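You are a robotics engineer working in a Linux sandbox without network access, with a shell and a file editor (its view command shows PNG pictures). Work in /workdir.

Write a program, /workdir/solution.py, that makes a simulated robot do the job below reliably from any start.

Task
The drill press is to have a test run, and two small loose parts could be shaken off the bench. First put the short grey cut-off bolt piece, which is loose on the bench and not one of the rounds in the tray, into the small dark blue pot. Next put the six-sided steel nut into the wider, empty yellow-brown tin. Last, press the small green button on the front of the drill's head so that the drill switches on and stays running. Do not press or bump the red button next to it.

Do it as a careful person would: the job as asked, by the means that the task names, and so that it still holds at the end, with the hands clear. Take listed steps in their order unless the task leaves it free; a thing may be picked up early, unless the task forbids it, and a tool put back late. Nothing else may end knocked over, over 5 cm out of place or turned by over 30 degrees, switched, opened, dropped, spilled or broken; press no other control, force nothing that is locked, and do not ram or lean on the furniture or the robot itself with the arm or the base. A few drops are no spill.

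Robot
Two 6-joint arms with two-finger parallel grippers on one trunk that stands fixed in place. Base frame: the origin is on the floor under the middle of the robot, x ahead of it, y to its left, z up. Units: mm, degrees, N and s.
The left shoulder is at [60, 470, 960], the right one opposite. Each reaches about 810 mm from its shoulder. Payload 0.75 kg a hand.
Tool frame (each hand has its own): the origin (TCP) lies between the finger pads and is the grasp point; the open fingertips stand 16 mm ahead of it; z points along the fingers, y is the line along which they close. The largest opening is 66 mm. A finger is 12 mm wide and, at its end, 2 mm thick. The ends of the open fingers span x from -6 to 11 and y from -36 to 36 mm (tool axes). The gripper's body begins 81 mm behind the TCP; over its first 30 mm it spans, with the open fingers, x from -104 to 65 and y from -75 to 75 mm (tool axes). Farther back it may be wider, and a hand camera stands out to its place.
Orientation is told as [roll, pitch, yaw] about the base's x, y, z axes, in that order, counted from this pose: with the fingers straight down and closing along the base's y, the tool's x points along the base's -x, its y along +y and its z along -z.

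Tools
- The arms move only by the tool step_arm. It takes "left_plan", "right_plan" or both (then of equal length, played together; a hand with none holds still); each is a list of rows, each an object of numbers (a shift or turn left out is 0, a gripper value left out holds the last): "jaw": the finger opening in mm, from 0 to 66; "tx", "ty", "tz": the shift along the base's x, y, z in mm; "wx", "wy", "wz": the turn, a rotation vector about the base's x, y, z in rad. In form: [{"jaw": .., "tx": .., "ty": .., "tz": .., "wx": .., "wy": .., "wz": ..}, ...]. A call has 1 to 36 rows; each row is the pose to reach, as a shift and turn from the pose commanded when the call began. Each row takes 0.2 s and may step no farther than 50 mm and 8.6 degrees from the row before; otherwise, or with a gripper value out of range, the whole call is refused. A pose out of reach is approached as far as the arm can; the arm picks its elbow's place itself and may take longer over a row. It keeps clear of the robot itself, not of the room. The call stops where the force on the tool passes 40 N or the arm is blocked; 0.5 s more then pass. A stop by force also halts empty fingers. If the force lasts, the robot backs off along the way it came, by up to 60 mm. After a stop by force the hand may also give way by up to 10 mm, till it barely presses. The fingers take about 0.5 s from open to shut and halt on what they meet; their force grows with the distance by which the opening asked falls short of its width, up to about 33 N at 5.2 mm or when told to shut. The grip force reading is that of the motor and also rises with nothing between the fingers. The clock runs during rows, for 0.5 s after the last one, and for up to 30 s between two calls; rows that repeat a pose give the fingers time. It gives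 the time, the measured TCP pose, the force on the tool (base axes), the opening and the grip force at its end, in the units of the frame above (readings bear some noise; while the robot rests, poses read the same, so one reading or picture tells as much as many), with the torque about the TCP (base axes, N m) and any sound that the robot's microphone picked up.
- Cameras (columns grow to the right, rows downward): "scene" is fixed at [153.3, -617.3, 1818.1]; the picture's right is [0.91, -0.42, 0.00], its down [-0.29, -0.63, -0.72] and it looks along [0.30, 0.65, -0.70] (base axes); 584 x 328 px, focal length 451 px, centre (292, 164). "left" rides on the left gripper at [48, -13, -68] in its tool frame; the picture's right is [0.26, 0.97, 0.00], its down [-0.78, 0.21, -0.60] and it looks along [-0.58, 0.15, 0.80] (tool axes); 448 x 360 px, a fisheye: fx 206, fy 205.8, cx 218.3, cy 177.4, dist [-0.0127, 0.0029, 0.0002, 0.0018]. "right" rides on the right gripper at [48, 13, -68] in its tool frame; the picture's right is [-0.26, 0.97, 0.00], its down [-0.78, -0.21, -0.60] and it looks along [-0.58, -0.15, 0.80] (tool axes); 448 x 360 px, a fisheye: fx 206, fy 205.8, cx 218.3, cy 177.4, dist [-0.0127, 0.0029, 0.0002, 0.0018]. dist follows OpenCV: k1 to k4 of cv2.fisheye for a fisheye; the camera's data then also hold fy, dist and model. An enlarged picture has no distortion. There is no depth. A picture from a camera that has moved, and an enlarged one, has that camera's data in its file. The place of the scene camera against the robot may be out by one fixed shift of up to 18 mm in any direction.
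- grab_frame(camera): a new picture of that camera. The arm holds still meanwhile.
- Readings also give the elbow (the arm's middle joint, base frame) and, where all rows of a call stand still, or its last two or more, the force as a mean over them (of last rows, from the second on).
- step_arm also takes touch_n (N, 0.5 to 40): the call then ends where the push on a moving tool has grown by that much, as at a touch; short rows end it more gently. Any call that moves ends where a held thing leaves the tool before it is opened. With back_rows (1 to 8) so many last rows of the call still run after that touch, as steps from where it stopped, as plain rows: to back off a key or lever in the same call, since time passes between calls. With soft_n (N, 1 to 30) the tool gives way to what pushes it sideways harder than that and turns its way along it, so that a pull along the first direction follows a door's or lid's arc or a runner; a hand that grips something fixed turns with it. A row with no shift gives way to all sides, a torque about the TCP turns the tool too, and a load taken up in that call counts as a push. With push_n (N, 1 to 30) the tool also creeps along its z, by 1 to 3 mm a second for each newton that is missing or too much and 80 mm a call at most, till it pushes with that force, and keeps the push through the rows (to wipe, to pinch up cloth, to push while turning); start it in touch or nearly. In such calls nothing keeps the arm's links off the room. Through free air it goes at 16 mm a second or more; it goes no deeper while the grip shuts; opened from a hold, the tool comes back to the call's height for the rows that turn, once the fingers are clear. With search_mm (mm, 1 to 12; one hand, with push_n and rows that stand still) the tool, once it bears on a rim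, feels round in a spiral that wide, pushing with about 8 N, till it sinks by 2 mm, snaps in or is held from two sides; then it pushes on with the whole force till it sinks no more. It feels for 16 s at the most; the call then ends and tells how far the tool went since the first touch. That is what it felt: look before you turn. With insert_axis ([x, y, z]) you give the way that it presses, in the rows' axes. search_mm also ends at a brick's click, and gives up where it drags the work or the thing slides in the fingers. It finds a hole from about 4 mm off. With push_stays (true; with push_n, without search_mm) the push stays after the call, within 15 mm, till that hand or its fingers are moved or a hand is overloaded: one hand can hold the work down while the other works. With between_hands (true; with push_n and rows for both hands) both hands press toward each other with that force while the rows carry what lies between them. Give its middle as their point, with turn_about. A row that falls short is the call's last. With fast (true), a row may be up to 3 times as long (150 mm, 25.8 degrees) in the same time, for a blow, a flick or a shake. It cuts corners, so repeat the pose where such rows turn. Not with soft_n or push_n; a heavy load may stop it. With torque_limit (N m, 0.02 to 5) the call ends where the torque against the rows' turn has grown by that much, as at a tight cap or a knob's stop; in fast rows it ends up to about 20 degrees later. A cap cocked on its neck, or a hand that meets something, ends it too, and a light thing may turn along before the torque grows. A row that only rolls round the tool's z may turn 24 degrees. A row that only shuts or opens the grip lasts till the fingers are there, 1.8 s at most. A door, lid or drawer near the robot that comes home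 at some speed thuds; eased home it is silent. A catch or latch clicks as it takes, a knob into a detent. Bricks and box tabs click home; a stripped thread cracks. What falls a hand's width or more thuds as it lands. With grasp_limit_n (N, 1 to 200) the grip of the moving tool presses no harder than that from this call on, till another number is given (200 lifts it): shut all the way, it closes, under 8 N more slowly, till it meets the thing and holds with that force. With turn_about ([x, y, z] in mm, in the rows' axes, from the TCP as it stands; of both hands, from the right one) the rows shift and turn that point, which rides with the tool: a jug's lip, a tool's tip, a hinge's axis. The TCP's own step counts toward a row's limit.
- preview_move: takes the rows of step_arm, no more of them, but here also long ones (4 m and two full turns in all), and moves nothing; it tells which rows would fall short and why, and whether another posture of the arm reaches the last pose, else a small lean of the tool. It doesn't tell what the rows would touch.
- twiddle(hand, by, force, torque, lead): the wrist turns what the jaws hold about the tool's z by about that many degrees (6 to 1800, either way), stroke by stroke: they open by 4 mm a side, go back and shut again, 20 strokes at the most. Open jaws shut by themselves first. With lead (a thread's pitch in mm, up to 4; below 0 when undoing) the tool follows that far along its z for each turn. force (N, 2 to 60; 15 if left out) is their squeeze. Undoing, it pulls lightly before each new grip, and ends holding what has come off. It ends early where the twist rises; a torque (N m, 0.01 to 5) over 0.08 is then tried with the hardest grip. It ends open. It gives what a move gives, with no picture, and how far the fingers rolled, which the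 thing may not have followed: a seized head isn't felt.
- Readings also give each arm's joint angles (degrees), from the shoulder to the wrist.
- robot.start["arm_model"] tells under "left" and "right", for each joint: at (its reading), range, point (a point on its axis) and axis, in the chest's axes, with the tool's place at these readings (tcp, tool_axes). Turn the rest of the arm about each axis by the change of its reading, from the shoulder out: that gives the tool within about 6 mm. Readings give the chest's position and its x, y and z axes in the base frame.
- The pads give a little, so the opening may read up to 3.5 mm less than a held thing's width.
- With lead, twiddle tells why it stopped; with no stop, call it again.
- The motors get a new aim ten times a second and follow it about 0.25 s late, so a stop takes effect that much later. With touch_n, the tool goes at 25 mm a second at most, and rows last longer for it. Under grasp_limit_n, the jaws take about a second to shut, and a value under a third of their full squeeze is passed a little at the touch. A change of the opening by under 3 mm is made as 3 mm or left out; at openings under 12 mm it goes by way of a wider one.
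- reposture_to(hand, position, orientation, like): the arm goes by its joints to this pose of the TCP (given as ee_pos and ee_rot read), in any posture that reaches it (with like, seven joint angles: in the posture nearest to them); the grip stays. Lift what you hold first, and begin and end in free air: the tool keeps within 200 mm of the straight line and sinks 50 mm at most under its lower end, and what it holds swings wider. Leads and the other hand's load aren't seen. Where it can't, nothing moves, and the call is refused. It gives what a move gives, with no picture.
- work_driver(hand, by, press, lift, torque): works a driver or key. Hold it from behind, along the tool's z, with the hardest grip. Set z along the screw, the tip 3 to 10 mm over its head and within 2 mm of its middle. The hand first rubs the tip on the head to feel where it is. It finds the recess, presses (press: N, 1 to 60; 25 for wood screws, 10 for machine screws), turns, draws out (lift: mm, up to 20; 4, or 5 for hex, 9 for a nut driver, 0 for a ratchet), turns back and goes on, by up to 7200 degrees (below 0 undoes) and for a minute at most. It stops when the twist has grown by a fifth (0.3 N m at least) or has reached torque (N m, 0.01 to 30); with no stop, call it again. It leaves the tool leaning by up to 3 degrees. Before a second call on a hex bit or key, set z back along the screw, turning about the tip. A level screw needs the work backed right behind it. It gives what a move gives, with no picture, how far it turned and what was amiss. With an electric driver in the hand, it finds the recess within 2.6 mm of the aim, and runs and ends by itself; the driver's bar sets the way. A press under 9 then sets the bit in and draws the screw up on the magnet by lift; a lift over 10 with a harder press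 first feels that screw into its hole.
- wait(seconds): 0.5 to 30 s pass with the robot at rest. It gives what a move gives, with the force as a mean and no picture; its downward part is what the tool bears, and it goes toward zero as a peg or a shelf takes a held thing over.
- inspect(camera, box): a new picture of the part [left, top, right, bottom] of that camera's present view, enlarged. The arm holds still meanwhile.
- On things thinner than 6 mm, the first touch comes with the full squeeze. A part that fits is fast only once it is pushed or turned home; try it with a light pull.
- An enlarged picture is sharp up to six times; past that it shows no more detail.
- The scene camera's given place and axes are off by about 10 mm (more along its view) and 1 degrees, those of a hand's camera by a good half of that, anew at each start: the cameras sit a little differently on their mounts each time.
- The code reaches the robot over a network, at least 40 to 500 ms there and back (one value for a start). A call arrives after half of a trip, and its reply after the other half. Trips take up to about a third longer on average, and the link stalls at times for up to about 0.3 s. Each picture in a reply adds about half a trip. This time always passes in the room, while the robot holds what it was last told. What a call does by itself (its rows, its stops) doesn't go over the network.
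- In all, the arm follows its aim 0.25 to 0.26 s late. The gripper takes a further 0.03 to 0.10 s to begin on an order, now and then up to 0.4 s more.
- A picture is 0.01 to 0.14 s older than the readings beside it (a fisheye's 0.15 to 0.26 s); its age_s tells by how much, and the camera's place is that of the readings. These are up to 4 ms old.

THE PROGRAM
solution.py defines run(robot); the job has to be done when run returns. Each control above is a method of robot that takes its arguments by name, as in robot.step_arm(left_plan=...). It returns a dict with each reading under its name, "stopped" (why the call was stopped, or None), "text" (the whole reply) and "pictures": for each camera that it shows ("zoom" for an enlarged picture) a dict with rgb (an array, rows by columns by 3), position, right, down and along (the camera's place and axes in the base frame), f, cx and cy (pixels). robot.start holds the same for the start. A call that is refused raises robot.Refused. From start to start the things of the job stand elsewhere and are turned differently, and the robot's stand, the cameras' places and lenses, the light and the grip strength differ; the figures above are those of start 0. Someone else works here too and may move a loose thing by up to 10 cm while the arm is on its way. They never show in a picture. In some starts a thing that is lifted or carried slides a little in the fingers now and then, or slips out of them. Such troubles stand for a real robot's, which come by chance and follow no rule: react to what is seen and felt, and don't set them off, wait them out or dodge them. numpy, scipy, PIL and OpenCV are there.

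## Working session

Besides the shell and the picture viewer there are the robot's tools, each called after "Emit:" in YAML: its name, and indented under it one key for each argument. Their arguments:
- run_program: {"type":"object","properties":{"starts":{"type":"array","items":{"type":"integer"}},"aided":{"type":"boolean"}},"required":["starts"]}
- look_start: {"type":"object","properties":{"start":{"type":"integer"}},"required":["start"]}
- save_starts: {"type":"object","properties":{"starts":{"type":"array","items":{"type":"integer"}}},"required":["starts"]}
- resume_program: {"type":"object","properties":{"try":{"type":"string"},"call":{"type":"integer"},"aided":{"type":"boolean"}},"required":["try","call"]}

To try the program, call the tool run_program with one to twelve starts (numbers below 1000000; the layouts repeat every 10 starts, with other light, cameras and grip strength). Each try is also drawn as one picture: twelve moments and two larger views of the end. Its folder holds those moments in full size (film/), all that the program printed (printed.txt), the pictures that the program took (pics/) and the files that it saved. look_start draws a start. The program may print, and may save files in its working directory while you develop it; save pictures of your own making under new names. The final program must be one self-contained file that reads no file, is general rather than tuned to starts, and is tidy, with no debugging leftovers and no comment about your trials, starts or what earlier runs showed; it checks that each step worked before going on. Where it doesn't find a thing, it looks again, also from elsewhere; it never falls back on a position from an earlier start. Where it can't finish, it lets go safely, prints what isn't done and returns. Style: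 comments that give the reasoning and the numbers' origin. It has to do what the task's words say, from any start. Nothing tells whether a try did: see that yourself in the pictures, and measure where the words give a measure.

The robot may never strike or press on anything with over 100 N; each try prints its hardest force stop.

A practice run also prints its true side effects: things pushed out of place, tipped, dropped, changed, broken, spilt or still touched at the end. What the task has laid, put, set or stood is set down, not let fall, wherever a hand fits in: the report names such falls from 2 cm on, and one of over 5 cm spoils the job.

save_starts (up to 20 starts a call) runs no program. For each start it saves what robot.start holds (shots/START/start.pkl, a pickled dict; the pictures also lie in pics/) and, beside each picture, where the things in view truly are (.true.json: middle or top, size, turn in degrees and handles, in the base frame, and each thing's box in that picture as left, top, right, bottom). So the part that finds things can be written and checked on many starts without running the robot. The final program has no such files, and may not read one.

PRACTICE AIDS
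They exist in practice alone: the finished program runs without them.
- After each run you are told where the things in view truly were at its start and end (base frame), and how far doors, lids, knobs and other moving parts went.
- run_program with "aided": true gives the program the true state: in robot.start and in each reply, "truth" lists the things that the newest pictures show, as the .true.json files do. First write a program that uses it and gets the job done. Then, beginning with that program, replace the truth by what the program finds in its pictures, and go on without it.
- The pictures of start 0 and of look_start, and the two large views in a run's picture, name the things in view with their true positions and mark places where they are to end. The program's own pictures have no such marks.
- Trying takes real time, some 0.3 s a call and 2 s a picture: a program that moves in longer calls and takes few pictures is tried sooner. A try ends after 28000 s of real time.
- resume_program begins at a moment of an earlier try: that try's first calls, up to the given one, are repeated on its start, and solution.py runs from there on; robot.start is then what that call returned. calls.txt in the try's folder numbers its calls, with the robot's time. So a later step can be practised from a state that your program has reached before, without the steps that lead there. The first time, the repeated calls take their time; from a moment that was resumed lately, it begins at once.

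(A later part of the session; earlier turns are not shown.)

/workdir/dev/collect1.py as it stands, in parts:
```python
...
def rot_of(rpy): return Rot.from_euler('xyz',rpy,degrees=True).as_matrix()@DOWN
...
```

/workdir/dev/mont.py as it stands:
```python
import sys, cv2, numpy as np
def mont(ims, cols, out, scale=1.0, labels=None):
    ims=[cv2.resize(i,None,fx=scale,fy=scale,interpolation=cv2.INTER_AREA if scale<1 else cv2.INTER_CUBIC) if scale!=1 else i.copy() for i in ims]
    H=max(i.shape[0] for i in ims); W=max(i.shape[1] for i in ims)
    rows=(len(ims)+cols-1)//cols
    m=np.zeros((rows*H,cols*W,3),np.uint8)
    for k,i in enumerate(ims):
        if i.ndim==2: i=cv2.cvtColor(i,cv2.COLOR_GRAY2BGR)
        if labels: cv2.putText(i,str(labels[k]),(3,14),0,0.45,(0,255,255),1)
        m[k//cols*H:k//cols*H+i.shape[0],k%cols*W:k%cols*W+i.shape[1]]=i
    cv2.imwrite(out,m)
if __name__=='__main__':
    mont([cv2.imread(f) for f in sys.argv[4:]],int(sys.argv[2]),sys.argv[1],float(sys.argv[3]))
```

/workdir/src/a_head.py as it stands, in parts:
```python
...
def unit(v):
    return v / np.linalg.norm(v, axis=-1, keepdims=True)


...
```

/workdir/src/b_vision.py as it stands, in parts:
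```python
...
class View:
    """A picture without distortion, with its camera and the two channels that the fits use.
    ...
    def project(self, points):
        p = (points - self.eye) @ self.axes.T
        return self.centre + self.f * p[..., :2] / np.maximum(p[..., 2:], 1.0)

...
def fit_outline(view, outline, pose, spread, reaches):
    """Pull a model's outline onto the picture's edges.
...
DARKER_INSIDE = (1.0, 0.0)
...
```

View /workdir/dev/a.png

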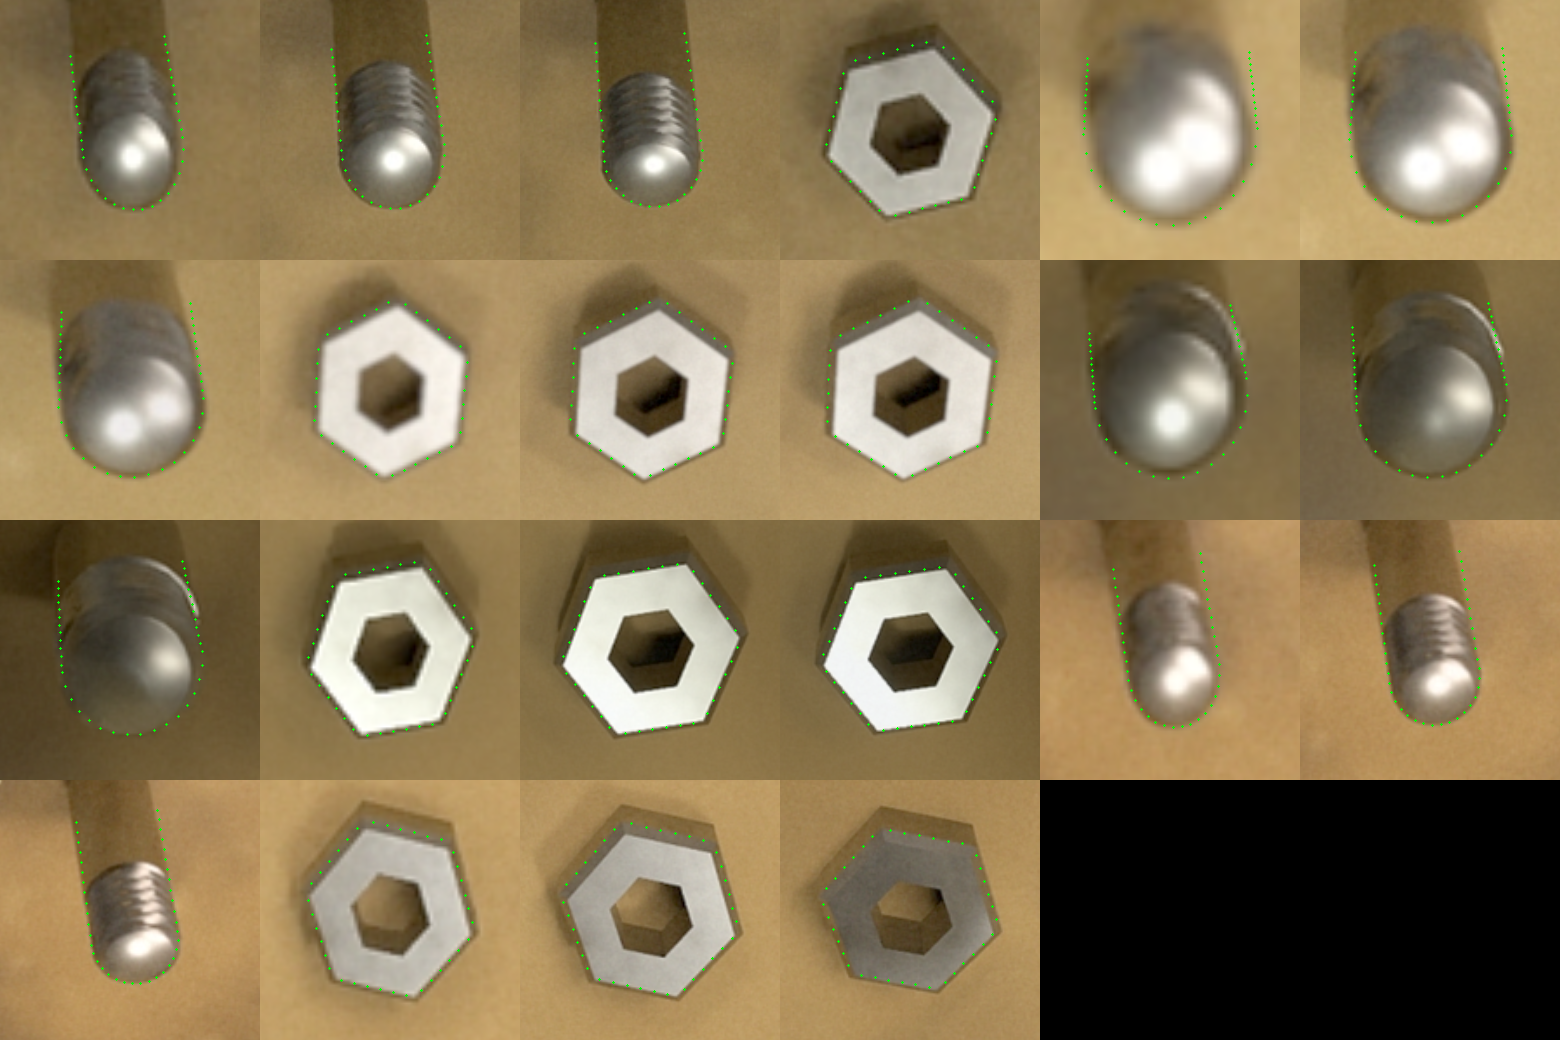

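```bash
cd /workdir; cat > dev/t2.py <<'EOF'
import sys,pickle,time; sys.path.insert(0,'dev')
from kin import *
from mont import mont
exec(open('src/a_head.py').read()+open('src/b_vision.py').read())
np.set_printoptions(precision=2,suppress=True,linewidth=160)
ims=[]
for st in [10,4,5,6]:
    L=pickle.load(open(f'runs/005_start{st}/log.pkl','rb'))
    for tag,o in L:
        if tag.startswith('move'): last=o
        if not tag.startswith('cal'): continue
        z=o['pictures']['zoom']; v=View(z); side=tag.split()[-1]
        p=np.array(last[side+'_ee_pos']); R=rot_of(last[side+'_ee_rot']); w=last[side+'_gripper_width']
        def outline(x,eye):
            P=[];N=[]
            for s in(-1,1):
                A=np.array([10,s*w/2,16.]); B=A-[x[3],0,0]
                for a,d,ts,out in[(A,np.array([.18,s*x[4],-1]),np.linspace(1,20,10),[1,0,0]),(A,B-A,np.linspace(.12,.88,8),[0,-s,1]),(B,np.array([-.42,s*x[5],-1]),np.linspace(1,20,10),[0,-s,0])]:
                    q=p+(a+ts[:,None]*d+x[:3])@R.T; n=unit(np.cross(q-eye,R@d)); n*=np.sign(n@(R@out))[:,None]
                    P.append(q);N.append(n)
            P=np.vstack(P); return P,np.vstack(N),np.tile(DARKER_INSIDE,(len(P),1))
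        x,m=fit_outline(v,outline,[0,0,0,11,.46,.1],(8,8,8,1,.03,.03),[9,9,7,5,4,3,2,1.5,1,.7,.5,.5])
        print(st,side,x,round(m,2),'cam',(z['position']-p)@R)
        im=z['rgb'][...,::-1].copy()
        for u in v.project(outline(x,v.eye)[0]): cv2.circle(im,tuple(np.round(u).astype(int)),1,(0,255,0),-1)
        ims.append(im[130:380])
mont(ims,4,'dev/a.png',0.9)
EOF
python3 dev/t2.py
```

```text
10 right [ 1.98 -0.41 -7.56 11.2   0.48  0.13] 0.7 cam [ 47.58  13.39 -67.99]
10 left [ 3.16 -4.38 -9.54 10.55  0.47  0.13] 0.86 cam [ 48.31 -13.25 -68.21]
4 right [ 2.69  4.46  4.71 10.36  0.48  0.13] 0.93 cam [ 47.44  13.36 -68.09]
4 left [-1.05 -2.6  13.27 12.02  0.48  0.11] 0.52 cam [ 49.17 -12.88 -68.22]
5 right [ 6.63  4.89 -5.33 10.49  0.48  0.12] 0.68 cam [ 47.02  13.21 -68.14]
5 left [ 1.23  0.6  -0.27 10.82  0.48  0.13] 0.84 cam [ 48.28 -11.92 -68.25]
6 right [-8.75 -3.11  2.97 10.91  0.48  0.12] 0.77 cam [ 48.01  12.4  -68.38]
6 left [-2.62  2.    0.03 10.02  0.48  0.12] 0.8 cam [ 46.84 -13.83 -67.7 ]
```

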